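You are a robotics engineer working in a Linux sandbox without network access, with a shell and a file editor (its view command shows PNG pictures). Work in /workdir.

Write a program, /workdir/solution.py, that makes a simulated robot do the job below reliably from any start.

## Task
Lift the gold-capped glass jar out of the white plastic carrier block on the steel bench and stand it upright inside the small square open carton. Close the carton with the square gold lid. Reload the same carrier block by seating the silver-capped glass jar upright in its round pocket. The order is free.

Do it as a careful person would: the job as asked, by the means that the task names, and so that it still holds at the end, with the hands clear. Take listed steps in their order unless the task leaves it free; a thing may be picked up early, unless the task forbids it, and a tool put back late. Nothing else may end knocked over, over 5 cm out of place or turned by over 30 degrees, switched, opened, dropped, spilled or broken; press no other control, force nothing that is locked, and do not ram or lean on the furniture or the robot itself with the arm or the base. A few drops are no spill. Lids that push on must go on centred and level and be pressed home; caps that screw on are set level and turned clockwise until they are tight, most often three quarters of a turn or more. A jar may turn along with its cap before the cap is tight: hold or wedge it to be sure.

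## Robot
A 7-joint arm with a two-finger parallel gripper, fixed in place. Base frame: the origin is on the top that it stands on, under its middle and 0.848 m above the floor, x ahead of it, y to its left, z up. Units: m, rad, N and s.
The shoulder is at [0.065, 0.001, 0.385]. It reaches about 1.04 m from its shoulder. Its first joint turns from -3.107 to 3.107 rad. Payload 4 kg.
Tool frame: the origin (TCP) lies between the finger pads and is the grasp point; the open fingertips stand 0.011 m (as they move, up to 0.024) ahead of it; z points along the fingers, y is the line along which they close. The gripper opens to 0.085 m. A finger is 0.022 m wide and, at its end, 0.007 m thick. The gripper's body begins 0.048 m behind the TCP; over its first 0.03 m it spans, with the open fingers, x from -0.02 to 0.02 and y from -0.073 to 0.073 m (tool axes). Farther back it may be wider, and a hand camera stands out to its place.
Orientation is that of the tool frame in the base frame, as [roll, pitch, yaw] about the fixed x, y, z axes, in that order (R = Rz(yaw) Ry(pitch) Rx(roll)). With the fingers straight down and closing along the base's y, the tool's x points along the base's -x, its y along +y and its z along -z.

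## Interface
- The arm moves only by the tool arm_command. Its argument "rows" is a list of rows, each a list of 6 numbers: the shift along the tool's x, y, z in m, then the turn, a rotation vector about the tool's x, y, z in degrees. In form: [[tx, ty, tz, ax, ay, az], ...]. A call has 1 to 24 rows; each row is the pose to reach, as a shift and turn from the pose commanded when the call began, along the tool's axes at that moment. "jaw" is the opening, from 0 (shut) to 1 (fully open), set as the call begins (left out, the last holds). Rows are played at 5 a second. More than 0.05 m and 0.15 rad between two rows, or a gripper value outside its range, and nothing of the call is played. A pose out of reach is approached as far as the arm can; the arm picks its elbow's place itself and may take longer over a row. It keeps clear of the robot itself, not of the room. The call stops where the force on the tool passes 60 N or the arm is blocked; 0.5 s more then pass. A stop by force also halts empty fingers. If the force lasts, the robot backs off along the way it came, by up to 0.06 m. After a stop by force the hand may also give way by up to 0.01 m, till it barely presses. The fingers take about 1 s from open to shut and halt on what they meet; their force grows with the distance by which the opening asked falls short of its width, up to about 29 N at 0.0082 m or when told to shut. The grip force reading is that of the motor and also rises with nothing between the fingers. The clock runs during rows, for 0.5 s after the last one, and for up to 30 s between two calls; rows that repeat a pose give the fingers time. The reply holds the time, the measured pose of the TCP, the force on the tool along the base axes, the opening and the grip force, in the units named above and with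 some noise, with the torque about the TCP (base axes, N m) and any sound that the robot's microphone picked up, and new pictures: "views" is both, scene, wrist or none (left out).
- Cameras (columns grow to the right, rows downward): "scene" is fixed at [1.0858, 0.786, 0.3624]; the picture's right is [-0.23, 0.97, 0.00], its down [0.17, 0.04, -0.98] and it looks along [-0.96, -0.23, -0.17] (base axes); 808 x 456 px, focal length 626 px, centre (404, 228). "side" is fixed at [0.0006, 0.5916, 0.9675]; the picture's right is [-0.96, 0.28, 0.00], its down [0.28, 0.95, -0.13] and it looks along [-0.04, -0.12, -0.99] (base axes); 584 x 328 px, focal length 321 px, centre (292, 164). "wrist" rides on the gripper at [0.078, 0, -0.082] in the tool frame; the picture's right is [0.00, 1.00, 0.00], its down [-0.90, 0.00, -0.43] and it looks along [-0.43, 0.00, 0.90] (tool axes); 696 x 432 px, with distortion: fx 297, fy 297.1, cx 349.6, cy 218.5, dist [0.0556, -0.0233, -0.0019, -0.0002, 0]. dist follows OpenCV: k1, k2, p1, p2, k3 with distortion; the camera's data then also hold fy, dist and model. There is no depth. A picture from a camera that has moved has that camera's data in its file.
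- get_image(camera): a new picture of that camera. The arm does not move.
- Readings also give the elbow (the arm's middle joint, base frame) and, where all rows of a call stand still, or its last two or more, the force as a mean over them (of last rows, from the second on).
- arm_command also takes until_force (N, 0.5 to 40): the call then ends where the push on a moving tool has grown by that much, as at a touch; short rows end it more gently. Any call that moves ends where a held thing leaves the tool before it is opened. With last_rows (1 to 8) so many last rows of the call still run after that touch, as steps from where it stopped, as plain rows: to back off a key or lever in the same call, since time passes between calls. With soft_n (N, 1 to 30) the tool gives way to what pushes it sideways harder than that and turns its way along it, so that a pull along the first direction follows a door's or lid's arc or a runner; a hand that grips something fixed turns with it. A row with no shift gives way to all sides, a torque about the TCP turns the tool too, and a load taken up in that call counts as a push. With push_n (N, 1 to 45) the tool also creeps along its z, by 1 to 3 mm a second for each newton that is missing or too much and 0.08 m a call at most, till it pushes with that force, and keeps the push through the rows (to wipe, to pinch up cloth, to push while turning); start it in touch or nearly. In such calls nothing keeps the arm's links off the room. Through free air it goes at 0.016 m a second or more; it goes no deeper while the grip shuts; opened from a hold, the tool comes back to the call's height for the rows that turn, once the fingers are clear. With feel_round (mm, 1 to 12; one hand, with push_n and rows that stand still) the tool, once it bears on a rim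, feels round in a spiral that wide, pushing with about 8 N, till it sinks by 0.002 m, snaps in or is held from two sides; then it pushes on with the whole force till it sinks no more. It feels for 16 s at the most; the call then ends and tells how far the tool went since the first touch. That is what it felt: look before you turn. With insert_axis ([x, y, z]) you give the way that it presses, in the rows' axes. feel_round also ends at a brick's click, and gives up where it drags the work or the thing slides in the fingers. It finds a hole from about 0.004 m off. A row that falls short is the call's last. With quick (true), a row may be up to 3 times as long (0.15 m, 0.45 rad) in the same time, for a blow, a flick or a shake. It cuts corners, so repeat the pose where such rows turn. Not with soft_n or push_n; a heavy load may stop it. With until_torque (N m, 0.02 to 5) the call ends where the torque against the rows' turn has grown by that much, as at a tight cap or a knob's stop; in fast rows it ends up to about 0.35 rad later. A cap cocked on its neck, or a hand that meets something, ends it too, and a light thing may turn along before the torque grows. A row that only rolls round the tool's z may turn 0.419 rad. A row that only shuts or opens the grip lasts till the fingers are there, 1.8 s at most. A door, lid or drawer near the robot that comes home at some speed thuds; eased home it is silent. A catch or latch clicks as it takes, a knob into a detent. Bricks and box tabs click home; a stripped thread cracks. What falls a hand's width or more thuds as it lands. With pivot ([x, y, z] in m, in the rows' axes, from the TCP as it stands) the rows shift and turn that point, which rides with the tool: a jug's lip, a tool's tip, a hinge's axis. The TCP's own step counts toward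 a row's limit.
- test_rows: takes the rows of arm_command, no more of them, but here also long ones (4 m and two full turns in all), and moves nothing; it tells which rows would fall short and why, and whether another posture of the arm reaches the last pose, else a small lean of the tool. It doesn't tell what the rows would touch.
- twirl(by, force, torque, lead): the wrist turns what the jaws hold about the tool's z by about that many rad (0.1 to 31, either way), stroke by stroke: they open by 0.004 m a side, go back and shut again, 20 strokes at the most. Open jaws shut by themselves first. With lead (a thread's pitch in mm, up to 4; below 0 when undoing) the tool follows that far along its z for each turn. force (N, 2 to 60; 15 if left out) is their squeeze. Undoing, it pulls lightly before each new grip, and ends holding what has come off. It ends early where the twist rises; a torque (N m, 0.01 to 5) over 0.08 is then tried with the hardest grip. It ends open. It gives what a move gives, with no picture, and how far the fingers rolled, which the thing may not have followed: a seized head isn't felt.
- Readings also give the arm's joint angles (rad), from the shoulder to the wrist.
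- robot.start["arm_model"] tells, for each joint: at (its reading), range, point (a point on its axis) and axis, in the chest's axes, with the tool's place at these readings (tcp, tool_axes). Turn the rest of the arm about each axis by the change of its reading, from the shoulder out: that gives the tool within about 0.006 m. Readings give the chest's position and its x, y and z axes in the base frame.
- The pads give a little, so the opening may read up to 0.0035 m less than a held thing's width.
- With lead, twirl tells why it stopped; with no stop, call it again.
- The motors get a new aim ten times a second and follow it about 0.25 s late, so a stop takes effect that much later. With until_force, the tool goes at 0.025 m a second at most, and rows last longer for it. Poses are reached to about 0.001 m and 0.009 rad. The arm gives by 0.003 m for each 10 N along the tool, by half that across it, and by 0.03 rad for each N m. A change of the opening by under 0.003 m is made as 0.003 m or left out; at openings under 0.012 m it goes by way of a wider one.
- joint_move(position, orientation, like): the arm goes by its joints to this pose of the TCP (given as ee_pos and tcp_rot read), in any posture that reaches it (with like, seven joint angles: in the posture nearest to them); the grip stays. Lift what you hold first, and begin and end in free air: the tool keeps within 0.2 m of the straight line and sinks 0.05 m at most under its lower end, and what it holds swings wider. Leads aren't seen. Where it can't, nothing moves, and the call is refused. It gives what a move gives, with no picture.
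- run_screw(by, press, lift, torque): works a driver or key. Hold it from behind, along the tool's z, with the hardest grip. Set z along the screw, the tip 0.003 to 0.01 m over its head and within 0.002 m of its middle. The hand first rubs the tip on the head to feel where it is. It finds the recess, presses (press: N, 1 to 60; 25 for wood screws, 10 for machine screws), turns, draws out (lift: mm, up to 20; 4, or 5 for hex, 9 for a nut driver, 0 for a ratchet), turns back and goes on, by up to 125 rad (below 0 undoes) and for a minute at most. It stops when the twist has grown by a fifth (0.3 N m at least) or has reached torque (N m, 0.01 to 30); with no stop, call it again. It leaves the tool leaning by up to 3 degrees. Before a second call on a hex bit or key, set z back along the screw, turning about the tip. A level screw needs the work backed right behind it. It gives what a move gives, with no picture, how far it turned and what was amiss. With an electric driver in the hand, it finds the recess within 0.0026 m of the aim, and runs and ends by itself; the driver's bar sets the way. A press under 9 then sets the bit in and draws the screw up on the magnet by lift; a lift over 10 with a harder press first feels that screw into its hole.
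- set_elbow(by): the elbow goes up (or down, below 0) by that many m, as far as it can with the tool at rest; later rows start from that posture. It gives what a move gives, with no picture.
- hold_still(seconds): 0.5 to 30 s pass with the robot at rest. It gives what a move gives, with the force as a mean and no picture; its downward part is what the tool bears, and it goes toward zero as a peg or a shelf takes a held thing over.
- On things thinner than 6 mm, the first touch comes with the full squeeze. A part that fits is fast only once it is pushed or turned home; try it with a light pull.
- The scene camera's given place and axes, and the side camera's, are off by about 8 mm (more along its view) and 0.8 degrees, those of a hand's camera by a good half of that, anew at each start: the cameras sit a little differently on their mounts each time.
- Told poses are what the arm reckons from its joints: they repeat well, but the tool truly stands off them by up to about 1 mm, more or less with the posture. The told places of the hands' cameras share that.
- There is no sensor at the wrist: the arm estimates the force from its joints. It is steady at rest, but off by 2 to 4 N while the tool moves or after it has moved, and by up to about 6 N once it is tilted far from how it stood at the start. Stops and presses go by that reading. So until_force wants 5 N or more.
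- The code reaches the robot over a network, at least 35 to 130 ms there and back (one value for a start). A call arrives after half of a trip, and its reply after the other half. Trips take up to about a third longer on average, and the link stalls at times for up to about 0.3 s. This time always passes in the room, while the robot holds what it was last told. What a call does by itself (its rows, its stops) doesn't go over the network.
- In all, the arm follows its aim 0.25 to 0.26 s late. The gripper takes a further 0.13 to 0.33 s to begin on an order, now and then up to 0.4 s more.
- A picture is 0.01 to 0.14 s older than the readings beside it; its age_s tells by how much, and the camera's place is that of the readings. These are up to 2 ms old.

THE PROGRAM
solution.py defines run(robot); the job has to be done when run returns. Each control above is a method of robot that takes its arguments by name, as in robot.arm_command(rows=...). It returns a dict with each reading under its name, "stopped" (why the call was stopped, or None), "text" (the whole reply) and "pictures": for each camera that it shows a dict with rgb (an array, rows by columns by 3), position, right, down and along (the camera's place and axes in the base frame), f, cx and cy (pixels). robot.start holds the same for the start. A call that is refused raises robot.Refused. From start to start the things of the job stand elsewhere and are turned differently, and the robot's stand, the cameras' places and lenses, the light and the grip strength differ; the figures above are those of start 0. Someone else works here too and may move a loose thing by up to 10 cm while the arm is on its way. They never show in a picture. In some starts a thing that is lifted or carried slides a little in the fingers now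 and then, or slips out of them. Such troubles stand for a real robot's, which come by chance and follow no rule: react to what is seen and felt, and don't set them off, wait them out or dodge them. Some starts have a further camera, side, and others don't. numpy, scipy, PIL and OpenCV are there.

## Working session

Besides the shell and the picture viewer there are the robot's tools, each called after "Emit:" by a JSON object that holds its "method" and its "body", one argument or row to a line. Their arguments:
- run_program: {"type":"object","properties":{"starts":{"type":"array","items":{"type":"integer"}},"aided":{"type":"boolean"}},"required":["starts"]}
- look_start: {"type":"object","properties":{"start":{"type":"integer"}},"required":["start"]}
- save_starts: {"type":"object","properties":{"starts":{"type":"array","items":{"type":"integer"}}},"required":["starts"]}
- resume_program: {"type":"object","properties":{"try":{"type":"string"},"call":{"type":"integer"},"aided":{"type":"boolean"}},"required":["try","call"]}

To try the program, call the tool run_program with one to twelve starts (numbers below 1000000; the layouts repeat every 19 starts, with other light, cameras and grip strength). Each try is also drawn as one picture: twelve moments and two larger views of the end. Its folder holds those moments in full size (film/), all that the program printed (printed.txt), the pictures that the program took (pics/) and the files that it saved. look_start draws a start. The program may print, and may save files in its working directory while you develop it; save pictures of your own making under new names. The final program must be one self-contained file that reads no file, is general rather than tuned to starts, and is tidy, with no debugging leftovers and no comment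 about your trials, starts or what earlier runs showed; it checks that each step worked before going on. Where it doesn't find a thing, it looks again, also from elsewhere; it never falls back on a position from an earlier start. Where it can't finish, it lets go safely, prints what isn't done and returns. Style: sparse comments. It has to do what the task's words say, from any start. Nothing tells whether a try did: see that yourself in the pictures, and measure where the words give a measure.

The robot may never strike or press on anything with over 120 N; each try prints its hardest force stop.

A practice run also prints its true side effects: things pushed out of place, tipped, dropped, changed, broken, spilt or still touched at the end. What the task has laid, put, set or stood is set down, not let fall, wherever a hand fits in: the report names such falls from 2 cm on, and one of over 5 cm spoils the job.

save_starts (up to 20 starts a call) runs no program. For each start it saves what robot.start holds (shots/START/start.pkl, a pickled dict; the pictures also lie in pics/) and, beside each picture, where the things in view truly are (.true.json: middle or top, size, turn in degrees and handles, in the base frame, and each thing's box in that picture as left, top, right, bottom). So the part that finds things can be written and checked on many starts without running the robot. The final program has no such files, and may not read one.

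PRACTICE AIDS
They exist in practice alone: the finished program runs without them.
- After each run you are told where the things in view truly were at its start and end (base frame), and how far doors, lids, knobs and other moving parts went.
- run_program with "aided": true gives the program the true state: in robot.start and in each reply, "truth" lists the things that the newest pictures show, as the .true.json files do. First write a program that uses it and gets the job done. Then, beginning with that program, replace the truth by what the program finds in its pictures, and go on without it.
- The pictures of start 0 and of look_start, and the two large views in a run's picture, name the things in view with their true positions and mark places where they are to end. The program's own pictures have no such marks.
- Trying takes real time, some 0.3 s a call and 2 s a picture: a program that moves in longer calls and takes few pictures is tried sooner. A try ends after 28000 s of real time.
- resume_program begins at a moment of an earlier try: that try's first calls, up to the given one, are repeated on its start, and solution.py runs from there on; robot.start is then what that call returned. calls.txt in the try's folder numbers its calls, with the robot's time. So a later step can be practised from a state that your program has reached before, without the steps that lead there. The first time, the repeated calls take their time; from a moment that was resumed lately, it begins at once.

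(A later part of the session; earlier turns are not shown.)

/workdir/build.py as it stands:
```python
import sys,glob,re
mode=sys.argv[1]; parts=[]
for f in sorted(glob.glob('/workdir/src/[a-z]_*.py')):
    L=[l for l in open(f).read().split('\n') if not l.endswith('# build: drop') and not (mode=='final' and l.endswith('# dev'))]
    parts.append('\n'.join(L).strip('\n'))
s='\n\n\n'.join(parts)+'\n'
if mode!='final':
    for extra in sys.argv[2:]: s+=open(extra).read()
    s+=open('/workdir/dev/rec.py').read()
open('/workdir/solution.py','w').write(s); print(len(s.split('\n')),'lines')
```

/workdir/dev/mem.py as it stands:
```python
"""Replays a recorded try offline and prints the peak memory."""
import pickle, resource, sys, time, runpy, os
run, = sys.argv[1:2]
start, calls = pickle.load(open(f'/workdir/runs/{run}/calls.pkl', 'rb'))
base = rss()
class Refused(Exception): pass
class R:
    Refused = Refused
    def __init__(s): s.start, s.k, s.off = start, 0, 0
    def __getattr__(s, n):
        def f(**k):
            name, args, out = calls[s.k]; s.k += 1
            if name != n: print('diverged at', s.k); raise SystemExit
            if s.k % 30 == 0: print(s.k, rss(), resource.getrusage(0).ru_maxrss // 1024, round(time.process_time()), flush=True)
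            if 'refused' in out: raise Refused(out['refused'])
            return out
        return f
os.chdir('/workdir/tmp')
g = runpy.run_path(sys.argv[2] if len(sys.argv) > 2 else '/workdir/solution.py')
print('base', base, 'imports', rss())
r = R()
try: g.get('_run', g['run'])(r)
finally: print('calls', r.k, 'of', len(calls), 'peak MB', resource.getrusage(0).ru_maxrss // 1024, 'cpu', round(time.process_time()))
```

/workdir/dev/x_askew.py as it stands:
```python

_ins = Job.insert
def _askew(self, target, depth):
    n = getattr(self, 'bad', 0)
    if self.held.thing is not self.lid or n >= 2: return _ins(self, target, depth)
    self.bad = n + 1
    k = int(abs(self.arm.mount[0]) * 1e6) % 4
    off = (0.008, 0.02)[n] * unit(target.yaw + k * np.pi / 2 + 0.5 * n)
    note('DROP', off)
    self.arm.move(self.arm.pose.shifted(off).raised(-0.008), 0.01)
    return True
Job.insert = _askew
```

```bash
cd /workdir && python3 build.py dev dev/x_askew.py && timeout 500 python3 dev/mem.py 045_start405 | tail -3; grep -E "drag|clutter" tmp/log.txt | cut -c1-400; grep -E "drag" runs/045_start405/log.txt
```

```text
1672 lines
690 276 327 144
720 281 327 154
calls 748 of 748 peak MB 327 cpu 157
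  0 clutter [0.14, 0.18, 0.31, 0.46, 0.51, 0.54, 0.53, 0.47, 0.35, 0.2, 0.06, 0.0, 0.0, 0.0, 0.0, 0.01, 0.03, 0.06, 0.09, 0.11, 0.11, 0.11, 0.13, 0.14] [0.26, 0.274, 0.294, 0.321, 0.351, 0.38, 0.403, 0.423, 0.445, 0.462, 0.471, 0.479, 0.485, 0.485, 0.479, 0.464, 0.442, 0.418, 0.378, 0.346, 0.31, 0.285, 0.269, 0.265]
  0 drag [ 0.0365 -0.0476  0.    ]
  0 clutter [0.01, 0.07, 0.25, 0.43, 0.51, 0.56, 0.55, 0.52, 0.41, 0.27, 0.12, 0.02, 0.0, 0.0, 0.01, 0.08, 0.13, 0.18, 0.15, 0.11, 0.08, 0.05, 0.03, 0.02] [0.224, 0.238, 0.259, 0.284, 0.313, 0.344, 0.373, 0.397, 0.413, 0.422, 0.426, 0.427, 0.424, 0.419, 0.413, 0.4, 0.376, 0.343, 0.315, 0.284, 0.258, 0.242, 0.222, 0.217]
  0 drag [ 0.0078 -0.0595  0.    ]
  0 clutter [0.0, 0.05, 0.14, 0.28, 0.45, 0.54, 0.57, 0.53, 0.45, 0.34, 0.19, 0.05, 0.01, 0.03, 0.11, 0.24, 0.22, 0.13, 0.05, 0.0, 0.0, 0.0, 0.0, 0.0] [0.144, 0.167, 0.194, 0.222, 0.251, 0.279, 0.306, 0.332, 0.354, 0.368, 0.373, 0.368, 0.355, 0.341, 0.328, 0.313, 0.295, 0.276, 0.236, 0.214, 0.176, 0.147, 0.128, 0.134]
  0 drag [ 0.0078 -0.0595  0.    ]
  0 clutter [0.01, 0.09, 0.23, 0.31, 0.35, 0.41, 0.55, 0.56, 0.49, 0.42, 0.25, 0.09, 0.02, 0.09, 0.21, 0.26, 0.11, 0.01, 0.0, 0.0, 0.0, 0.0, 0.0, 0.0] [0.063, 0.086, 0.117, 0.154, 0.191, 0.225, 0.253, 0.275, 0.293, 0.307, 0.314, 0.315, 0.307, 0.293, 0.284, 0.268, 0.236, 0.203, 0.167, 0.126, 0.092, 0.064, 0.05, 0.053]
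  0 drag [-0.023  -0.0554  0.    ]
  0 clutter [0.0, 0.06, 0.17, 0.27, 0.34, 0.36, 0.4, 0.43, 0.41, 0.31, 0.17, 0.05, 0.05, 0.15, 0.29, 0.13, 0.02, 0.0, 0.0, 0.0, 0.0, 0.0, 0.0, 0.0] [0.046, 0.052, 0.078, 0.116, 0.153, 0.188, 0.22, 0.245, 0.264, 0.277, 0.283, 0.283, 0.276, 0.267, 0.26, 0.233, 0.202, 0.169, 0.13, 0.092, 0.061, 0.05, 0.041, 0.043]
  0 drag [-0.023  -0.0554  0.    ]
131 drag [ 0.0365 -0.0476  0.    ]
191 drag [ 0.0078 -0.0595  0.    ]
249 drag [ 0.0078 -0.0595  0.    ]
302 drag [-0.023  -0.0554  0.    ]
352 drag [-0.023  -0.0554  0.    ]
```

```bash
cd /workdir && sed -i "/note('clutter'/d" src/e_job.py && python3 build.py dev
```

```text
1659 lines
```

Emit:
{"method": "run_program", "body": {
  "starts": [410,411,412,413,414,415,416]
}}

```text
start 410: the program ran to its end; ended at 256 s after 170 calls; force stops 0; side effects: none; picture: runs/046_start410/film.png
truly, at the start (base frame, m): gold-capped cream jar middle [0.025, 0.5, 0.083], turned -90.0 degrees; gift box top [0.09, 0.765, 0.003], turned 16.0 degrees; carton lid middle [0.249, 0.698, 0.008], turned 18.0 degrees; jar carton middle [0.09, 0.765, 0.027], turned 16.0 degrees; silver-capped cream jar middle [0.21, 0.54, 0.021], turned -90.0 degrees; puck top [0.025, 0.5, 0.062], turned -90.0 degrees; press lever middle [0.455, 0.322, 0.302], turned to -0.0 degrees (shut 0.0, open 90.0); jar cap middle [0.025, 0.5, 0.1], turned -90.0 degrees; press ram middle [0.46, 0.36, 0.185], slid to -0.0 (shut 0.0, open 0.056); jar cap middle [0.21, 0.54, 0.038], turned -90.0 degrees; check scale tare button middle [0.179, 0.29, 0.019], slid to -0.0 (shut 0.0, open 0.002); check scale middle [0.265, 0.345, 0.009], turned -90.0 degrees; jar puck middle [0.025, 0.5, 0.044], turned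 -90.0 degrees; outfeed start button middle [0.205, 0.18, 0.068], slid to -0.0 (shut 0.0, open 0.003); capper button middle [0.29, 0.185, 0.068], slid to -0.0 (shut 0.0, open 0.003); inner plug middle [0.364, 0.543, 0.007], turned -90.0 degrees
truly, at the end (base frame, m): gift box top [0.014, 0.765, 0.003], turned 14.0 degrees; carton lid middle [0.013, 0.766, 0.05], turned 14.0 degrees; jar carton middle [0.014, 0.765, 0.027], turned 14.0 degrees; puck top [0.025, 0.5, 0.062], turned -90.0 degrees; jar cap middle [0.014, 0.766, 0.042], turned -86.0 degrees; jar cap middle [0.025, 0.5, 0.1], turned -70.0 degrees; jar puck middle [0.025, 0.5, 0.044], turned -90.0 degrees; inner plug middle [0.364, 0.736, 0.007], turned -90.0 degrees; packing drawer middle [0.052, 0.52, -0.11], slid to 0.0 (shut 0.0, open 0.34); inner plug middle [0.364, 0.672, 0.007], turned -90.0 degrees
truly, parts that move: press lever turns from 0 (shut) to 90 (open) degrees: -0 at the start, -0 to -0 on the way, -0 at the end; press ram slides from 0 (shut) to 56 (open) mm: -0 at the start, -0 to -0 on the way, -0 at the end; check scale tare button slides from 0 (shut) to 2 (open) mm: -0 at the start, -0 to -0 on the way, -0 at the end; outfeed start button slides from 0 (shut) to 3 (open) mm: -0 at the start, -0 to -0 on the way, -0 at the end; capper button slides from 0 (shut) to 3 (open) mm: -0 at the start, -0 to -0 on the way, -0 at the end; packing drawer slides from 0 (shut) to 340 (open) mm: 0 at the start, 0 to 0 on the way, 0 at the end; counter reset button slides from 0 (shut) to 3 (open) mm: -0 at the start, -0 to -0 on the way, -0 at the end; seals drawer slides from 0 (shut) to 340 (open) mm: 0 at the start, 0 to 0 on the way, 0 at the end

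start 411: the program ran to its end; ended at 266 s after 176 calls; force stops 0; side effects: none; picture: runs/046_start411/film.png
truly, at the start (base frame, m): gold-capped cream jar middle [0.025, 0.55, 0.083], turned -90.0 degrees; gift box top [0.089, 0.817, 0.003], turned -70.0 degrees; carton lid middle [0.233, 0.762, 0.008], turned 136.0 degrees; jar carton middle [0.089, 0.817, 0.027], turned -70.0 degrees; silver-capped cream jar middle [0.21, 0.59, 0.021], turned -90.0 degrees; puck top [0.025, 0.55, 0.062], turned -90.0 degrees; jar cap middle [0.025, 0.55, 0.1], turned -90.0 degrees; press lever middle [0.455, 0.372, 0.302], turned to -0.0 degrees (shut 0.0, open 90.0); check scale tare button middle [0.179, 0.34, 0.019], slid to -0.0 (shut 0.0, open 0.002); jar cap middle [0.21, 0.59, 0.038], turned -90.0 degrees; outfeed start button middle [0.205, 0.23, 0.068], slid to -0.0 (shut 0.0, open 0.003); check scale middle [0.265, 0.395, 0.009], turned -90.0 degrees; press ram middle [0.46, 0.41, 0.185], slid to -0.0 (shut 0.0, open 0.056); jar puck middle [0.025, 0.55, 0.044], turned -90.0 degrees; capper button middle [0.29, 0.235, 0.068], slid to -0.0 (shut 0.0, open 0.003); outfeed stop button middle [0.205, 0.17, 0.068], slid to -0.0 (shut 0.0, open 0.003)
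truly, at the end (base frame, m): gift box top [0.088, 0.819, 0.003], turned -70.0 degrees; carton lid middle [0.087, 0.819, 0.05], turned -159.0 degrees; jar carton middle [0.088, 0.819, 0.027], turned -70.0 degrees; puck top [0.025, 0.552, 0.062], turned -90.0 degrees; jar cap middle [0.086, 0.819, 0.042], turned -89.0 degrees; jar cap middle [0.025, 0.552, 0.1], turned -80.0 degrees; jar puck middle [0.025, 0.552, 0.044], turned -90.0 degrees; inner plug middle [0.364, 0.786, 0.007], turned -90.0 degrees; inner plug middle [0.364, 0.722, 0.007], turned -90.0 degrees; inner plug middle [0.364, 0.657, 0.007], turned -90.0 degrees; packing tray middle [0.4, 0.935, 0.015], turned 0.0 degrees; closure tray middle [0.4, 0.69, 0.006], turned -90.0 degrees; jar cap middle [0.435, 0.786, 0.015], turned -90.0 degrees; jar cap middle [0.435, 0.722, 0.015], turned -90.0 degrees; inner plug middle [0.364, 0.593, 0.007], turned -90.0 degrees; packing drawer middle [0.052, 0.57, -0.11], slid to 0.0 (shut 0.0, open 0.34)
truly, parts that move: press lever turns from 0 (shut) to 90 (open) degrees: -0 at the start, -0 to -0 on the way, -0 at the end; check scale tare button slides from 0 (shut) to 2 (open) mm: -0 at the start, -0 to -0 on the way, -0 at the end; outfeed start button slides from 0 (shut) to 3 (open) mm: -0 at the start, -0 to -0 on the way, -0 at the end; press ram slides from 0 (shut) to 56 (open) mm: -0 at the start, -0 to -0 on the way, -0 at the end; capper button slides from 0 (shut) to 3 (open) mm: -0 at the start, -0 to -0 on the way, -0 at the end; outfeed stop button slides from 0 (shut) to 3 (open) mm: -0 at the start, -0 to -0 on the way, -0 at the end; packing drawer slides from 0 (shut) to 340 (open) mm: 0 at the start, 0 to 0 on the way, 0 at the end; counter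 reset button slides from 0 (shut) to 3 (open) mm: -0 at the start, -0 to -0 on the way, -0 at the end

start 412: the program ran to its end; ended at 258 s after 176 calls; force stops 0; side effects: none; picture: runs/046_start412/film.png
truly, at the start (base frame, m): gold-capped cream jar middle [0.025, 0.5, 0.083], turned -90.0 degrees; gift box top [0.032, 0.687, 0.003], turned -20.0 degrees; carton lid middle [0.247, 0.687, 0.008], turned -1.0 degrees; jar carton middle [0.032, 0.687, 0.027], turned -20.0 degrees; silver-capped cream jar middle [0.21, 0.54, 0.021], turned -90.0 degrees; puck top [0.025, 0.5, 0.062], turned -90.0 degrees; jar cap middle [0.025, 0.5, 0.1], turned -90.0 degrees; jar puck middle [0.025, 0.5, 0.044], turned -90.0 degrees; jar cap middle [0.21, 0.54, 0.038], turned -90.0 degrees
truly, at the end (base frame, m): gift box top [0.032, 0.688, 0.003], turned -20.0 degrees; carton lid middle [0.032, 0.688, 0.05], turned -20.0 degrees; jar carton middle [0.032, 0.688, 0.027], turned -20.0 degrees; silver-capped cream jar middle [0.025, 0.5, 0.083], turned -69.0 degrees; puck top [0.025, 0.5, 0.062], turned -90.0 degrees; jar cap middle [0.031, 0.689, 0.042], turned -90.0 degrees; jar cap middle [0.025, 0.5, 0.1], turned -69.0 degrees; jar puck middle [0.025, 0.5, 0.044], turned -90.0 degrees; inner plug middle [0.364, 0.672, 0.007], turned -90.0 degrees; inner plug middle [0.364, 0.736, 0.007], turned -90.0 degrees; inner plug middle [0.364, 0.607, 0.007], turned -90.0 degrees; inner plug middle [0.364, 0.543, 0.007], turned -90.0 degrees; closure tray middle [0.4, 0.64, 0.006], turned -90.0 degrees
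truly, parts that move: press lever turns from 0 (shut) to 90 (open) degrees: -0 at the start, -0 to -0 on the way, -0 at the end; press ram slides from 0 (shut) to 56 (open) mm: -0 at the start, -0 to -0 on the way, -0 at the end; check scale tare button slides from 0 (shut) to 2 (open) mm: -0 at the start, -0 to -0 on the way, -0 at the end; outfeed start button slides from 0 (shut) to 3 (open) mm: -0 at the start, -0 to -0 on the way, -0 at the end; capper button slides from 0 (shut) to 3 (open) mm: -0 at the start, -0 to -0 on the way, -0 at the end; outfeed stop button slides from 0 (shut) to 3 (open) mm: -0 at the start, -0 to -0 on the way, -0 at the end; counter reset button slides from 0 (shut) to 3 (open) mm: -0 at the start, -0 to -0 on the way, -0 at the end

start 413: the program ran to its end; ended at 281 s after 186 calls; force stops 0; side effects: none; picture: runs/046_start413/film.png
truly, at the start (base frame, m): gift box top [0.101, 0.82, 0.003], turned 83.0 degrees; carton lid middle [0.139, 0.692, 0.008], turned -150.0 degrees; jar carton middle [0.101, 0.82, 0.027], turned 83.0 degrees; silver-capped cream jar middle [0.21, 0.54, 0.021], turned -90.0 degrees; puck top [0.025, 0.5, 0.062], turned -90.0 degrees; jar cap middle [0.025, 0.5, 0.1], turned -90.0 degrees; jar cap middle [0.21, 0.54, 0.038], turned -90.0 degrees; press lever middle [0.455, 0.322, 0.302], turned to -0.0 degrees (shut 0.0, open 90.0); jar puck middle [0.025, 0.5, 0.044], turned -90.0 degrees; check scale tare button middle [0.179, 0.29, 0.019], slid to -0.0 (shut 0.0, open 0.002); press ram middle [0.46, 0.36, 0.185], slid to -0.0 (shut 0.0, open 0.056); check scale middle [0.265, 0.345, 0.009], turned -90.0 degrees; outfeed start button middle [0.205, 0.18, 0.068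], slid to -0.0 (shut 0.0, open 0.003); capper button middle [0.29, 0.185, 0.068], slid to -0.0 (shut 0.0, open 0.003); inner plug middle [0.364, 0.543, 0.007], turned -90.0 degrees
truly, at the end (base frame, m): gift box top [0.101, 0.821, 0.003], turned 83.0 degrees; carton lid middle [0.1, 0.821, 0.05], turned -97.0 degrees; jar carton middle [0.101, 0.821, 0.027], turned 83.0 degrees; puck top [0.025, 0.5, 0.062], turned -90.0 degrees; jar cap middle [0.101, 0.822, 0.042], turned -98.0 degrees; jar cap middle [0.025, 0.5, 0.1], turned -69.0 degrees; inner plug middle [0.364, 0.736, 0.007], turned -90.0 degrees; inner plug middle [0.364, 0.672, 0.007], turned -90.0 degrees; packing tray middle [0.4, 0.885, 0.015], turned 0.0 degrees; jar puck middle [0.025, 0.5, 0.044], turned -90.0 degrees; inner plug middle [0.364, 0.607, 0.007], turned -90.0 degrees; jar cap middle [0.435, 0.736, 0.015], turned -90.0 degrees; closure tray middle [0.4, 0.64, 0.006], turned -90.0 degrees; jar cap middle [0.435, 0.672, 0.015], turned -90.0 degrees
truly, parts that move: press lever turns from 0 (shut) to 90 (open) degrees: -0 at the start, -0 to -0 on the way, -0 at the end; check scale tare button slides from 0 (shut) to 2 (open) mm: -0 at the start, -0 to -0 on the way, -0 at the end; press ram slides from 0 (shut) to 56 (open) mm: -0 at the start, -0 to -0 on the way, -0 at the end; outfeed start button slides from 0 (shut) to 3 (open) mm: -0 at the start, -0 to -0 on the way, -0 at the end; capper button slides from 0 (shut) to 3 (open) mm: -0 at the start, -0 to -0 on the way, -0 at the end; packing drawer slides from 0 (shut) to 340 (open) mm: 0 at the start, 0 to 0 on the way, 0 at the end; outfeed stop button slides from 0 (shut) to 3 (open) mm: -0 at the start, -0 to -0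 on the way, -0 at the end; counter reset button slides from 0 (shut) to 3 (open) mm: -0 at the start, -0 to -0 on the way, -0 at the end

start 414: the program ran to its end; ended at 282 s after 183 calls; force stops 0; side effects: none; picture: runs/046_start414/film.png
truly, at the start (base frame, m): gift box top [0.012, 0.788, 0.003], turned 77.0 degrees; carton lid middle [0.197, 0.865, 0.008], turned 152.0 degrees; jar carton middle [0.012, 0.788, 0.027], turned 77.0 degrees; silver-capped cream jar middle [0.21, 0.49, 0.021], turned -90.0 degrees; puck top [0.025, 0.45, 0.062], turned -90.0 degrees; press lever middle [0.455, 0.272, 0.302], turned to -0.0 degrees (shut 0.0, open 90.0); press ram middle [0.46, 0.31, 0.185], slid to -0.0 (shut 0.0, open 0.056); jar cap middle [0.21, 0.49, 0.038], turned -90.0 degrees; jar cap middle [0.025, 0.45, 0.1], turned -90.0 degrees; check scale middle [0.265, 0.295, 0.009], turned -90.0 degrees; inner plug middle [0.364, 0.493, 0.007], turned -90.0 degrees; jar cap middle [0.435, 0.493, 0.015], turned -90.0 degrees; inner plug middle [0.364, 0.557, 0.007], turned -90.0 degrees; check scale tare button middle [0.179, 0.24, 0.019], slid to -0.0 (shut 0.0, open 0.002); jar cap middle [0.435, 0.557, 0.015], turned -90.0 degrees; capper button middle [0.29, 0.135, 0.068], slid to -0.0 (shut 0.0, open 0.003)
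truly, at the end (base frame, m): gift box top [0.012, 0.788, 0.003], turned 77.0 degrees; carton lid middle [0.011, 0.788, 0.05], turned 167.0 degrees; jar carton middle [0.012, 0.788, 0.027], turned 77.0 degrees; puck top [0.024, 0.451, 0.062], turned -90.0 degrees; jar cap middle [0.011, 0.79, 0.042], turned -82.0 degrees; jar cap middle [0.024, 0.451, 0.1], turned -70.0 degrees; jar puck middle [0.024, 0.451, 0.044], turned -90.0 degrees; seals drawer middle [0.052, 1.03, -0.11], slid to 0.0 (shut 0.0, open 0.34); inner plug middle [0.364, 0.686, 0.007], turned -90.0 degrees
truly, parts that move: press lever turns from 0 (shut) to 90 (open) degrees: -0 at the start, -0 to -0 on the way, -0 at the end; press ram slides from 0 (shut) to 56 (open) mm: -0 at the start, -0 to -0 on the way, -0 at the end; check scale tare button slides from 0 (shut) to 2 (open) mm: -0 at the start, -0 to -0 on the way, -0 at the end; capper button slides from 0 (shut) to 3 (open) mm: -0 at the start, -0 to -0 on the way, -0 at the end; packing drawer slides from 0 (shut) to 340 (open) mm: 0 at the start, 0 to 0 on the way, 0 at the end; seals drawer slides from 0 (shut) to 340 (open) mm: 0 at the start, 0 to 0 on the way, 0 at the end; outfeed start button slides from 0 (shut) to 3 (open) mm: -0 at the start, -0 to -0 on the way, -0 at the end; outfeed stop button slides from 0 (shut) to 3 (open) mm: -0 at the start, -0 to -0 on the way, -0 at the end

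start 415: the program ran to its end; ended at 266 s after 175 calls; force stops 0; side effects: none; picture: runs/046_start415/film.png
truly, at the start (base frame, m): gift box top [0.003, 0.77, 0.003], turned -63.0 degrees; carton lid middle [0.145, 0.763, 0.008], turned -163.0 degrees; jar carton middle [0.003, 0.77, 0.027], turned -63.0 degrees; silver-capped cream jar middle [0.21, 0.49, 0.021], turned -90.0 degrees; puck top [0.025, 0.45, 0.062], turned -90.0 degrees; press lever middle [0.455, 0.272, 0.302], turned to -0.0 degrees (shut 0.0, open 90.0); press ram middle [0.46, 0.31, 0.185], slid to -0.0 (shut 0.0, open 0.056); jar cap middle [0.21, 0.49, 0.038], turned -90.0 degrees; check scale middle [0.265, 0.295, 0.009], turned -90.0 degrees; inner plug middle [0.364, 0.493, 0.007], turned -90.0 degrees; jar cap middle [0.435, 0.493, 0.015], turned -90.0 degrees; capper button middle [0.29, 0.135, 0.068], slid to -0.0 (shut 0.0, open 0.003); check scale tare button middle [0.179, 0.24, 0.019], slid to -0.0 (shut 0.0, open 0.002); inner plug middle [0.364, 0.557, 0.007], turned -90.0 degrees; jar cap middle [0.435, 0.557, 0.015], turned -90.0 degrees; outfeed start button middle [0.205, 0.13, 0.068], slid to -0.0 (shut 0.0, open 0.003)
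truly, at the end (base frame, m): gift box top [0.003, 0.772, 0.003], turned -63.0 degrees; carton lid middle [0.002, 0.772, 0.05], turned -152.0 degrees; jar carton middle [0.003, 0.772, 0.027], turned -63.0 degrees; silver-capped cream jar middle [0.025, 0.451, 0.083], turned -70.0 degrees; puck top [0.025, 0.451, 0.062], turned -90.0 degrees; jar cap middle [0.002, 0.773, 0.042], turned -83.0 degrees; jar cap middle [0.025, 0.451, 0.1], turned -70.0 degrees; jar puck middle [0.025, 0.451, 0.044], turned -90.0 degrees; inner plug middle [0.364, 0.686, 0.007], turned -90.0 degrees
truly, parts that move: press lever turns from 0 (shut) to 90 (open) degrees: -0 at the start, -0 to -0 on the way, -0 at the end; press ram slides from 0 (shut) to 56 (open) mm: -0 at the start, -0 to -0 on the way, -0 at the end; capper button slides from 0 (shut) to 3 (open) mm: -0 at the start, -0 to -0 on the way, -0 at the end; check scale tare button slides from 0 (shut) to 2 (open) mm: -0 at the start, -0 to -0 on the way, -0 at the end; outfeed start button slides from 0 (shut) to 3 (open) mm: -0 at the start, -0 to -0 on the way, -0 at the end; outfeed stop button slides from 0 (shut) to 3 (open) mm: -0 at the start, -0 to -0 on the way, -0 at the end; counter reset button slides from 0 (shut) to 3 (open) mm: -0 at the start, -0 to -0 on the way, -0 at the end

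start 416: the program ran to its end; ended at 275 s after 183 calls; force stops 0; side effects: none; picture: runs/046_start416/film.png
truly, at the start (base frame, m): gold-capped cream jar middle [0.025, 0.5, 0.083], turned -90.0 degrees; gift box top [0.061, 0.75, 0.003], turned 173.0 degrees; carton lid middle [0.197, 0.872, 0.008], turned -170.0 degrees; jar carton middle [0.061, 0.75, 0.027], turned 173.0 degrees; silver-capped cream jar middle [0.21, 0.54, 0.021], turned -90.0 degrees; puck top [0.025, 0.5, 0.062], turned -90.0 degrees; press lever middle [0.455, 0.322, 0.302], turned to -0.0 degrees (shut 0.0, open 90.0); press ram middle [0.46, 0.36, 0.185], slid to -0.0 (shut 0.0, open 0.056); capper button middle [0.29, 0.185, 0.068], slid to -0.0 (shut 0.0, open 0.003); counter reset button middle [0.29, 0.125, 0.068], slid to -0.0 (shut 0.0, open 0.003); outfeed start button middle [0.205, 0.18, 0.068], slid to -0.0 (shut 0.0, open 0.003); check scale middle [0.265, 0.345, 0.009], turned -90.0 degrees; outfeed stop button middle [0.205, 0.12, 0.068], slid to -0.0 (shut 0.0, open 0.003); check scale tare button middle [0.179, 0.29, 0.019], slid to -0.0 (shut 0.0, open 0.002); outfeed speed dial middle [0.315, 0.055, 0.072], turned to 60.0 degrees (shut 0.0, open 120.0); gripper lift switch middle [0.205, 0.045, 0.072], turned to 0.0 degrees (shut 0.0, open 90.0)
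truly, at the end (base frame, m): gift box top [0.061, 0.75, 0.003], turned 173.0 degrees; carton lid middle [0.061, 0.75, 0.05], turned 173.0 degrees; jar carton middle [0.061, 0.75, 0.027], turned 173.0 degrees; silver-capped cream jar middle [0.026, 0.501, 0.083], turned -70.0 degrees; puck top [0.027, 0.501, 0.062], turned -90.0 degrees; jar cap middle [0.061, 0.751, 0.042], turned -87.0 degrees; jar cap middle [0.026, 0.501, 0.1], turned -70.0 degrees; jar puck middle [0.027, 0.501, 0.044], turned -90.0 degrees; inner plug middle [0.364, 0.736, 0.007], turned -90.0 degrees; inner plug middle [0.364, 0.672, 0.007], turned -90.0 degrees; inner plug middle [0.364, 0.607, 0.007], turned -90.0 degrees; closure tray middle [0.4, 0.64, 0.006], turned -90.0 degrees; inner plug middle [0.364, 0.543, 0.007], turned -90.0 degrees; packing tray middle [0.4, 0.885, 0.015], turned 0.0 degrees; jar cap middle [0.435, 0.736, 0.015], turned -90.0 degrees; jar cap middle [0.435, 0.672, 0.015], turned -90.0 degrees
truly, parts that move: press lever turns from 0 (shut) to 90 (open) degrees: -0 at the start, -0 to -0 on the way, -0 at the end; press ram slides from 0 (shut) to 56 (open) mm: -0 at the start, -0 to -0 on the way, -0 at the end; capper button slides from 0 (shut) to 3 (open) mm: -0 at the start, -0 to -0 on the way, -0 at the end; counter reset button slides from 0 (shut) to 3 (open) mm: -0 at the start, -0 to -0 on the way, -0 at the end; outfeed start button slides from 0 (shut) to 3 (open) mm: -0 at the start, -0 to -0 on the way, -0 at the end; outfeed stop button slides from 0 (shut) to 3 (open) mm: -0 at the start, -0 to -0 on the way, -0 at the end; check scale tare button slides from 0 (shut) to 2 (open) mm: -0 at the start, -0 to -0 on the way, -0 at the end; outfeed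 speed dial turns from 0 (shut) to 120 (open) degrees: 60 at the start, 60 to 60 on the way, 60 at the end
```

```bash
cd /workdir && for r in runs/046_*; do echo $r; grep -E "SETBACK|STOP|examine|right|rest|drag|confirm| in |Traceback" $r/log.txt | grep -v "touch\|push on" | cut -c1-120; done
```

```text
runs/046_start410
 82 in 0 [ 0.0007 -0.      0.0146] 0.1
 90 confirm gold-capped jar True 0.003
115 in 0 [-0.  0.  0.] 0.3
123 confirm silver-capped jar True -0.0015
153 in 0 [-0.0001  0.0002 -0.0004] 0.1
169 confirm lid True 0.0007
runs/046_start411
 84 in 0 [-0.0001  0.      0.0144] 0.1
 91 confirm gold-capped jar True 0.0028
115   STOP stopped in row 8: the force on the tool changed by as much as was asked; the commanded pose now lies on the r
118 in 0 [-0.0003  0.0009  0.0006] 0.1
126 confirm silver-capped jar True -0.0013
159 in 0 [0.0003 0.0002 0.0001] 0.2
175 confirm lid True 0.0008
runs/046_start412
 80 in 0 [-0.0002  0.0002  0.0147] 0.2
 89 confirm gold-capped jar True 0.0031
114 in 0 [0.0001 0.0002 0.0001] 0.1
122 confirm silver-capped jar True -0.0007
154 in 0 [ 0.0001  0.001  -0.0003] 0.3
175 confirm lid True 0.0003
runs/046_start413
 84 in 0 [0.0001 0.0001 0.0135] 0.0
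 92 confirm gold-capped jar True 0.0026
118 in 0 [ 0.0001 -0.0003  0.0002] 0.1
126 confirm silver-capped jar True -0.0012
171 in 0 [-0.0004 -0.0002  0.0005] 0.2
185 confirm lid True 0.0004
runs/046_start414
 84 in 0 [-0.0003  0.0005  0.014 ] 0.3
 90 confirm gold-capped jar True 0.0032
116 in 0 [ 0.0003 -0.0002  0.0001] 0.1
125 confirm silver-capped jar True -0.0014
160 in 0 [ 0.     -0.0002 -0.0008] 0.0
182 confirm lid True 0.0012
runs/046_start415
 86 in 0 [-0.0004 -0.0001  0.0142] 0.0
 94 confirm gold-capped jar True 0.0029
119 in 0 [ 0.0001 -0.0001 -0.0003] 0.2
128 confirm silver-capped jar True -0.0017
158 in 0 [-0.0002  0.0007 -0.0004] 0.0
174 confirm lid True 0.0006
runs/046_start416
 85 in 0 [ 0.0003 -0.0006  0.0146] 0.4
 93 confirm gold-capped jar True 0.0031
117   STOP stopped in row 7: the force on the tool changed by as much as was asked; the commanded pose now lies on the r
120 in 0 [-0.0004  0.0008  0.0003] 0.4
128 confirm silver-capped jar True -0.0002
161 in 0 [ 0.0001 -0.0001  0.0001] 0.1
182 confirm lid True 0.0011
```

Emit:
{"method": "run_program", "body": {
  "starts": [417,418,419,420,421,422]
}}

```text
start 417: the program ran to its end; ended at 320 s after 209 calls; force stops 0; side effects: none; picture: runs/047_start417/film.png
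truly, at the start (base frame, m): gold-capped cream jar middle [0.55, -0.025, 0.083], turned 180.0 degrees; gift box top [0.972, -0.032, 0.003], turned 134.0 degrees; carton lid middle [0.738, -0.256, 0.008], turned -138.0 degrees; jar carton middle [0.972, -0.032, 0.027], turned 134.0 degrees; silver-capped cream jar middle [0.59, -0.21, 0.021], turned 180.0 degrees; puck top [0.55, -0.025, 0.062], turned 180.0 degrees; jar cap middle [0.55, -0.025, 0.1], turned 180.0 degrees
truly, at the end (base frame, m): gift box top [0.972, -0.038, 0.003], turned 154.0 degrees; carton lid middle [0.973, -0.038, 0.05], turned -116.0 degrees; jar carton middle [0.972, -0.038, 0.027], turned 154.0 degrees; puck top [0.549, -0.026, 0.062], turned 180.0 degrees; jar cap middle [0.974, -0.041, 0.042], turned -127.0 degrees; seals drawer middle [1.13, -0.053, -0.11], slid to 0.0 (shut 0.0, open 0.34); jar cap middle [0.55, -0.026, 0.1], turned -160.0 degrees; packing tray middle [0.935, -0.4, 0.015], turned -90.0 degrees; inner plug middle [0.786, -0.364, 0.007], turned 180.0 degrees; wide filling nozzle middle [1.32, -0.301, 0.186], turned 180.0 degrees
truly, parts that move: press lever turns from 0 (shut) to 90 (open) degrees: -0 at the start, -0 to -0 on the way, -0 at the end; press ram slides from 0 (shut) to 56 (open) mm: -0 at the start, -0 to -0 on the way, -0 at the end; packing drawer slides from 0 (shut) to 340 (open) mm: 0 at the start, 0 to 0 on the way, 0 at the end; check scale tare button slides from 0 (shut) to 2 (open) mm: -0 at the start, -0 to -0 on the way, -0 at the end; seals drawer slides from 0 (shut) to 340 (open) mm: 0 at the start, 0 to 0 on the way, 0 at the end; outfeed start button slides from 0 (shut) to 3 (open) mm: -0 at the start, -0 to -0 on the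 way, -0 at the end; capper button slides from 0 (shut) to 3 (open) mm: -0 at the start, -0 to -0 on the way, -0 at the end; outfeed stop button slides from 0 (shut) to 3 (open) mm: -0 at the start, -0 to -0 on the way, -0 at the end

start 418: the program ran to its end; ended at 264 s after 175 calls; force stops 0; side effects: none; picture: runs/047_start418/film.png
truly, at the start (base frame, m): gold-capped cream jar middle [0.025, 0.5, 0.083], turned -90.0 degrees; gift box top [0.016, 0.744, 0.003], turned -5.0 degrees; carton lid middle [0.164, 0.729, 0.008], turned -97.0 degrees; jar carton middle [0.016, 0.744, 0.027], turned -5.0 degrees; silver-capped cream jar middle [0.21, 0.54, 0.021], turned -90.0 degrees; puck top [0.025, 0.5, 0.062], turned -90.0 degrees; press lever middle [0.455, 0.322, 0.302], turned to -0.0 degrees (shut 0.0, open 90.0); press ram middle [0.46, 0.36, 0.185], slid to -0.0 (shut 0.0, open 0.056); check scale middle [0.265, 0.345, 0.009], turned -90.0 degrees; capper button middle [0.29, 0.185, 0.068], slid to -0.0 (shut 0.0, open 0.003); jar cap middle [0.435, 0.543, 0.015], turned -90.0 degrees; inner plug middle [0.364, 0.543, 0.007], turned -90.0 degrees; jar cap middle [0.21, 0.54, 0.038], turned -90.0 degrees; sponge middle [0.55, 0.5, 0.016]; outfeed start button middle [0.205, 0.18, 0.068], slid to -0.0 (shut 0.0, open 0.003); check scale tare button middle [0.179, 0.29, 0.019], slid to -0.0 (shut 0.0, open 0.002)
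truly, at the end (base frame, m): gift box top [0.016, 0.745, 0.003], turned -5.0 degrees; carton lid middle [0.015, 0.744, 0.05], turned -95.0 degrees; jar carton middle [0.016, 0.745, 0.027], turned -5.0 degrees; silver-capped cream jar middle [0.027, 0.5, 0.083], turned -70.0 degrees; puck top [0.027, 0.5, 0.062], turned -90.0 degrees; jar cap middle [0.015, 0.745, 0.042], turned -85.0 degrees; jar cap middle [0.027, 0.5, 0.1], turned -70.0 degrees; jar puck middle [0.027, 0.5, 0.044], turned -90.0 degrees; inner plug middle [0.364, 0.736, 0.007], turned -90.0 degrees; inner plug middle [0.364, 0.672, 0.007], turned -90.0 degrees; inner plug middle [0.364, 0.607, 0.007], turned -90.0 degrees
truly, parts that move: press lever turns from 0 (shut) to 90 (open) degrees: -0 at the start, -0 to -0 on the way, -0 at the end; press ram slides from 0 (shut) to 56 (open) mm: -0 at the start, -0 to -0 on the way, -0 at the end; capper button slides from 0 (shut) to 3 (open) mm: -0 at the start, -0 to -0 on the way, -0 at the end; outfeed start button slides from 0 (shut) to 3 (open) mm: -0 at the start, -0 to -0 on the way, -0 at the end; check scale tare button slides from 0 (shut) to 2 (open) mm: -0 at the start, -0 to -0 on the way, -0 at the end; outfeed stop button slides from 0 (shut) to 3 (open) mm: -0 at the start, -0 to -0 on the way, -0 at the end; counter reset button slides from 0 (shut) to 3 (open) mm: -0 at the start, -0 to -0 on the way, -0 at the end

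start 419: the program ran to its end; ended at 308 s after 188 calls; force stops 0; side effects: none; picture: runs/047_start419/film.png
truly, at the start (base frame, m): gold-capped cream jar middle [0.025, 0.5, 0.083], turned -90.0 degrees; gift box top [0.04, 0.854, 0.003], turned -143.0 degrees; carton lid middle [0.14, 0.664, 0.008], turned -15.0 degrees; jar carton middle [0.04, 0.854, 0.027], turned -143.0 degrees; silver-capped cream jar middle [0.21, 0.54, 0.021], turned -90.0 degrees; puck top [0.025, 0.5, 0.062], turned -90.0 degrees; jar cap middle [0.025, 0.5, 0.1], turned -90.0 degrees; jar puck middle [0.025, 0.5, 0.044], turned -90.0 degrees; jar cap middle [0.21, 0.54, 0.038], turned -90.0 degrees
truly, at the end (base frame, m): gift box top [0.04, 0.856, 0.003], turned -144.0 degrees; carton lid middle [0.038, 0.855, 0.05], turned 36.0 degrees; jar carton middle [0.04, 0.856, 0.027], turned -144.0 degrees; silver-capped cream jar middle [0.025, 0.5, 0.083], turned -70.0 degrees; puck top [0.025, 0.5, 0.062], turned -90.0 degrees; jar cap middle [0.039, 0.857, 0.042], turned -93.0 degrees; jar cap middle [0.025, 0.5, 0.1], turned -70.0 degrees; jar puck middle [0.025, 0.5, 0.044], turned -90.0 degrees; inner plug middle [0.364, 0.736, 0.007], turned -90.0 degrees; seals drawer middle [0.053, 1.08, -0.11], slid to 0.0 (shut 0.0, open 0.34); packing tray middle [0.4, 0.885, 0.015], turned 0.0 degrees; inner plug middle [0.364, 0.672, 0.007], turned -90.0 degrees
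truly, parts that move: press ram slides from 0 (shut) to 56 (open) mm: -0 at the start, -0 to -0 on the way, -0 at the end; packing drawer slides from 0 (shut) to 340 (open) mm: 0 at the start, 0 to 0 on the way, 0 at the end; check scale tare button slides from 0 (shut) to 2 (open) mm: -0 at the start, -0 to -0 on the way, -0 at the end; seals drawer slides from 0 (shut) to 340 (open) mm: 0 at the start, 0 to 0 on the way, 0 at the end; outfeed start button slides from 0 (shut) to 3 (open) mm: -0 at the start, -0 to -0 on the way, -0 at the end; capper button slides from 0 (shut) to 3 (open) mm: -0 at the start, -0 to -0 on the way, -0 at the end; outfeed stop button slides from 0 (shut) to 3 (open) mm: -0 at the start, -0 to -0 on the way, -0 at the end; counter reset button slides from 0 (shut) to 3 (open) mm: -0 at the start, -0 to -0 on the way, -0 at the end

start 420: the program ran to its end; ended at 263 s after 175 calls; force stops 0; side effects: none; picture: runs/047_start420/film.png
truly, at the start (base frame, m): gold-capped cream jar middle [0.025, 0.5, 0.083], turned -90.0 degrees; gift box top [0.044, 0.722, 0.003], turned -170.0 degrees; carton lid middle [0.185, 0.755, 0.008], turned 39.0 degrees; jar carton middle [0.044, 0.722, 0.027], turned -170.0 degrees; silver-capped cream jar middle [0.21, 0.54, 0.021], turned -90.0 degrees; puck top [0.025, 0.5, 0.062], turned -90.0 degrees; jar cap middle [0.025, 0.5, 0.1], turned -90.0 degrees; jar puck middle [0.025, 0.5, 0.044], turned -90.0 degrees
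truly, at the end (base frame, m): gift box top [0.044, 0.723, 0.003], turned -170.0 degrees; carton lid middle [0.043, 0.723, 0.05], turned 100.0 degrees; jar carton middle [0.044, 0.723, 0.027], turned -170.0 degrees; silver-capped cream jar middle [0.025, 0.501, 0.083], turned -70.0 degrees; puck top [0.025, 0.501, 0.062], turned -90.0 degrees; jar cap middle [0.043, 0.723, 0.042], turned -90.0 degrees; jar cap middle [0.025, 0.501, 0.1], turned -70.0 degrees; jar puck middle [0.025, 0.501, 0.044], turned -90.0 degrees; inner plug middle [0.364, 0.736, 0.007], turned -90.0 degrees; inner plug middle [0.364, 0.672, 0.007], turned -90.0 degrees; packing drawer middle [0.052, 0.52, -0.11], slid to 0.0 (shut 0.0, open 0.34); inner plug middle [0.364, 0.607, 0.007], turned -90.0 degrees; inner plug middle [0.364, 0.543, 0.007], turned -90.0 degrees; closure tray middle [0.4, 0.64, 0.006], turned -90.0 degrees
truly, parts that move: press lever turns from 0 (shut) to 90 (open) degrees: -0 at the start, -0 to -0 on the way, -0 at the end; press ram slides from 0 (shut) to 56 (open) mm: -0 at the start, -0 to -0 on the way, -0 at the end; packing drawer slides from 0 (shut) to 340 (open) mm: 0 at the start, 0 to 0 on the way, 0 at the end; check scale tare button slides from 0 (shut) to 2 (open) mm: -0 at the start, -0 to -0 on the way, -0 at the end; outfeed start button slides from 0 (shut) to 3 (open) mm: -0 at the start, -0 to -0 on the way, -0 at the end; capper button slides from 0 (shut) to 3 (open) mm: -0 at the start, -0 to -0 on the way, -0 at the end; counter reset button slides from 0 (shut) to 3 (open) mm: -0 at the start, -0 to -0 on the way, -0 at the end

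start 421: the program ran to its end; ended at 281 s after 180 calls; force stops 0; side effects: none; picture: runs/047_start421/film.png
truly, at the start (base frame, m): gift box top [-0.016, 0.704, 0.003], turned -128.0 degrees; carton lid middle [0.152, 0.848, 0.008], turned 9.0 degrees; jar carton middle [-0.016, 0.704, 0.027], turned -128.0 degrees; silver-capped cream jar middle [0.21, 0.54, 0.021], turned -90.0 degrees; puck top [0.025, 0.5, 0.062], turned -90.0 degrees; jar cap middle [0.025, 0.5, 0.1], turned -90.0 degrees; jar puck middle [0.025, 0.5, 0.044], turned -90.0 degrees; jar cap middle [0.21, 0.54, 0.038], turned -90.0 degrees; check scale tare button middle [0.179, 0.29, 0.019], slid to -0.0 (shut 0.0, open 0.002); check scale middle [0.265, 0.345, 0.009], turned -90.0 degrees; outfeed start button middle [0.205, 0.18, 0.068], slid to -0.0 (shut 0.0, open 0.003); packing drawer middle [0.052, 0.52, -0.11], slid to 0.0 (shut 0.0, open 0.34); press lever middle [0.455, 0.322, 0.302], turned to -0.0 degrees (shut 0.0, open 90.0); inner plug middle [0.364, 0.543, 0.007], turned -90.0 degrees; press ram middle [0.46, 0.36, 0.185], slid to -0.0 (shut 0.0, open 0.056); capper button middle [0.29, 0.185, 0.068], slid to -0.0 (shut 0.0, open 0.003)
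truly, at the end (base frame, m): gift box top [-0.016, 0.704, 0.003], turned -128.0 degrees; carton lid middle [-0.016, 0.704, 0.05], turned -37.0 degrees; jar carton middle [-0.016, 0.704, 0.027], turned -128.0 degrees; silver-capped cream jar middle [0.025, 0.501, 0.083], turned -70.0 degrees; puck top [0.025, 0.501, 0.062], turned -90.0 degrees; jar cap middle [-0.017, 0.705, 0.042], turned -88.0 degrees; jar cap middle [0.025, 0.501, 0.1], turned -70.0 degrees; jar puck middle [0.025, 0.501, 0.044], turned -90.0 degrees; packing drawer middle [0.052, 0.52, -0.11], slid to 0.0 (shut 0.0, open 0.34)
truly, parts that move: check scale tare button slides from 0 (shut) to 2 (open) mm: -0 at the start, -0 to -0 on the way, -0 at the end; outfeed start button slides from 0 (shut) to 3 (open) mm: -0 at the start, -0 to -0 on the way, -0 at the end; packing drawer slides from 0 (shut) to 340 (open) mm: 0 at the start, 0 to 0 on the way, 0 at the end; press lever turns from 0 (shut) to 90 (open) degrees: -0 at the start, -0 to -0 on the way, -0 at the end; press ram slides from 0 (shut) to 56 (open) mm: -0 at the start, -0 to -0 on the way, -0 at the end; capper button slides from 0 (shut) to 3 (open) mm: -0 at the start, -0 to -0 on the way, -0 at the end; outfeed stop button slides from 0 (shut) to 3 (open) mm: -0 at the start, -0 to -0 on the way, -0 at the end; counter reset button slides from 0 (shut) to 3 (open) mm: -0 at the start, -0 to -0 on the way, -0 at the end

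start 422: the program ran to its end; ended at 377 s after 230 calls; force stops 0; side effects: none; picture: runs/047_start422/film.png
truly, at the start (base frame, m): gold-capped cream jar middle [0.55, -0.025, 0.083], turned 180.0 degrees; gift box top [0.833, 0.026, 0.003], turned 46.0 degrees; carton lid middle [0.969, -0.142, 0.008], turned 80.0 degrees; jar carton middle [0.833, 0.026, 0.027], turned 46.0 degrees; silver-capped cream jar middle [0.59, -0.21, 0.021], turned 180.0 degrees; puck top [0.55, -0.025, 0.062], turned 180.0 degrees; jar cap middle [0.55, -0.025, 0.1], turned 180.0 degrees; jar cap middle [0.59, -0.21, 0.038], turned 180.0 degrees; jar puck middle [0.55, -0.025, 0.044], turned 180.0 degrees; check scale tare button middle [0.34, -0.179, 0.019], slid to -0.0 (shut 0.0, open 0.002); check scale middle [0.395, -0.265, 0.009], turned 180.0 degrees; press lever middle [0.372, -0.455, 0.302], turned to -0.0 degrees (shut 0.0, open 90.0); press ram middle [0.41, -0.46, 0.185], slid to -0.0 (shut 0.0, open 0.056); inner plug middle [0.593, -0.364, 0.007], turned 180.0 degrees; outfeed start button middle [0.23, -0.205, 0.068], slid to -0.0 (shut 0.0, open 0.003); inner plug middle [0.657, -0.364, 0.007], turned 180.0 degrees
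truly, at the end (base frame, m): gift box top [0.832, 0.023, 0.003], turned 46.0 degrees; carton lid middle [0.832, 0.023, 0.05], turned 136.0 degrees; jar carton middle [0.832, 0.023, 0.027], turned 46.0 degrees; silver-capped cream jar middle [0.549, -0.024, 0.083], turned -160.0 degrees; puck top [0.549, -0.024, 0.062], turned -180.0 degrees; jar cap middle [0.832, 0.026, 0.042], turned -169.0 degrees; jar cap middle [0.549, -0.024, 0.1], turned -160.0 degrees; jar puck middle [0.549, -0.024, 0.044], turned -180.0 degrees
truly, parts that move: check scale tare button slides from 0 (shut) to 2 (open) mm: -0 at the start, -0 to -0 on the way, -0 at the end; press lever turns from 0 (shut) to 90 (open) degrees: -0 at the start, -0 to -0 on the way, -0 at the end; press ram slides from 0 (shut) to 56 (open) mm: -0 at the start, -0 to -0 on the way, -0 at the end; outfeed start button slides from 0 (shut) to 3 (open) mm: -0 at the start, -0 to -0 on the way, -0 at the end; seals drawer slides from 0 (shut) to 340 (open) mm: 0 at the start, 0 to 0 on the way, 0 at the end; packing drawer slides from 0 (shut) to 340 (open) mm: 0 at the start, 0 to 0 on the way, 0 at the end; capper button slides from 0 (shut) to 3 (open) mm: -0 at the start, -0 to -0 on the way, -0 at the end; outfeed stop button slides from 0 (shut) to 3 (open) mm: -0 at the start, -0 to -0 on the way, -0 at the end
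```

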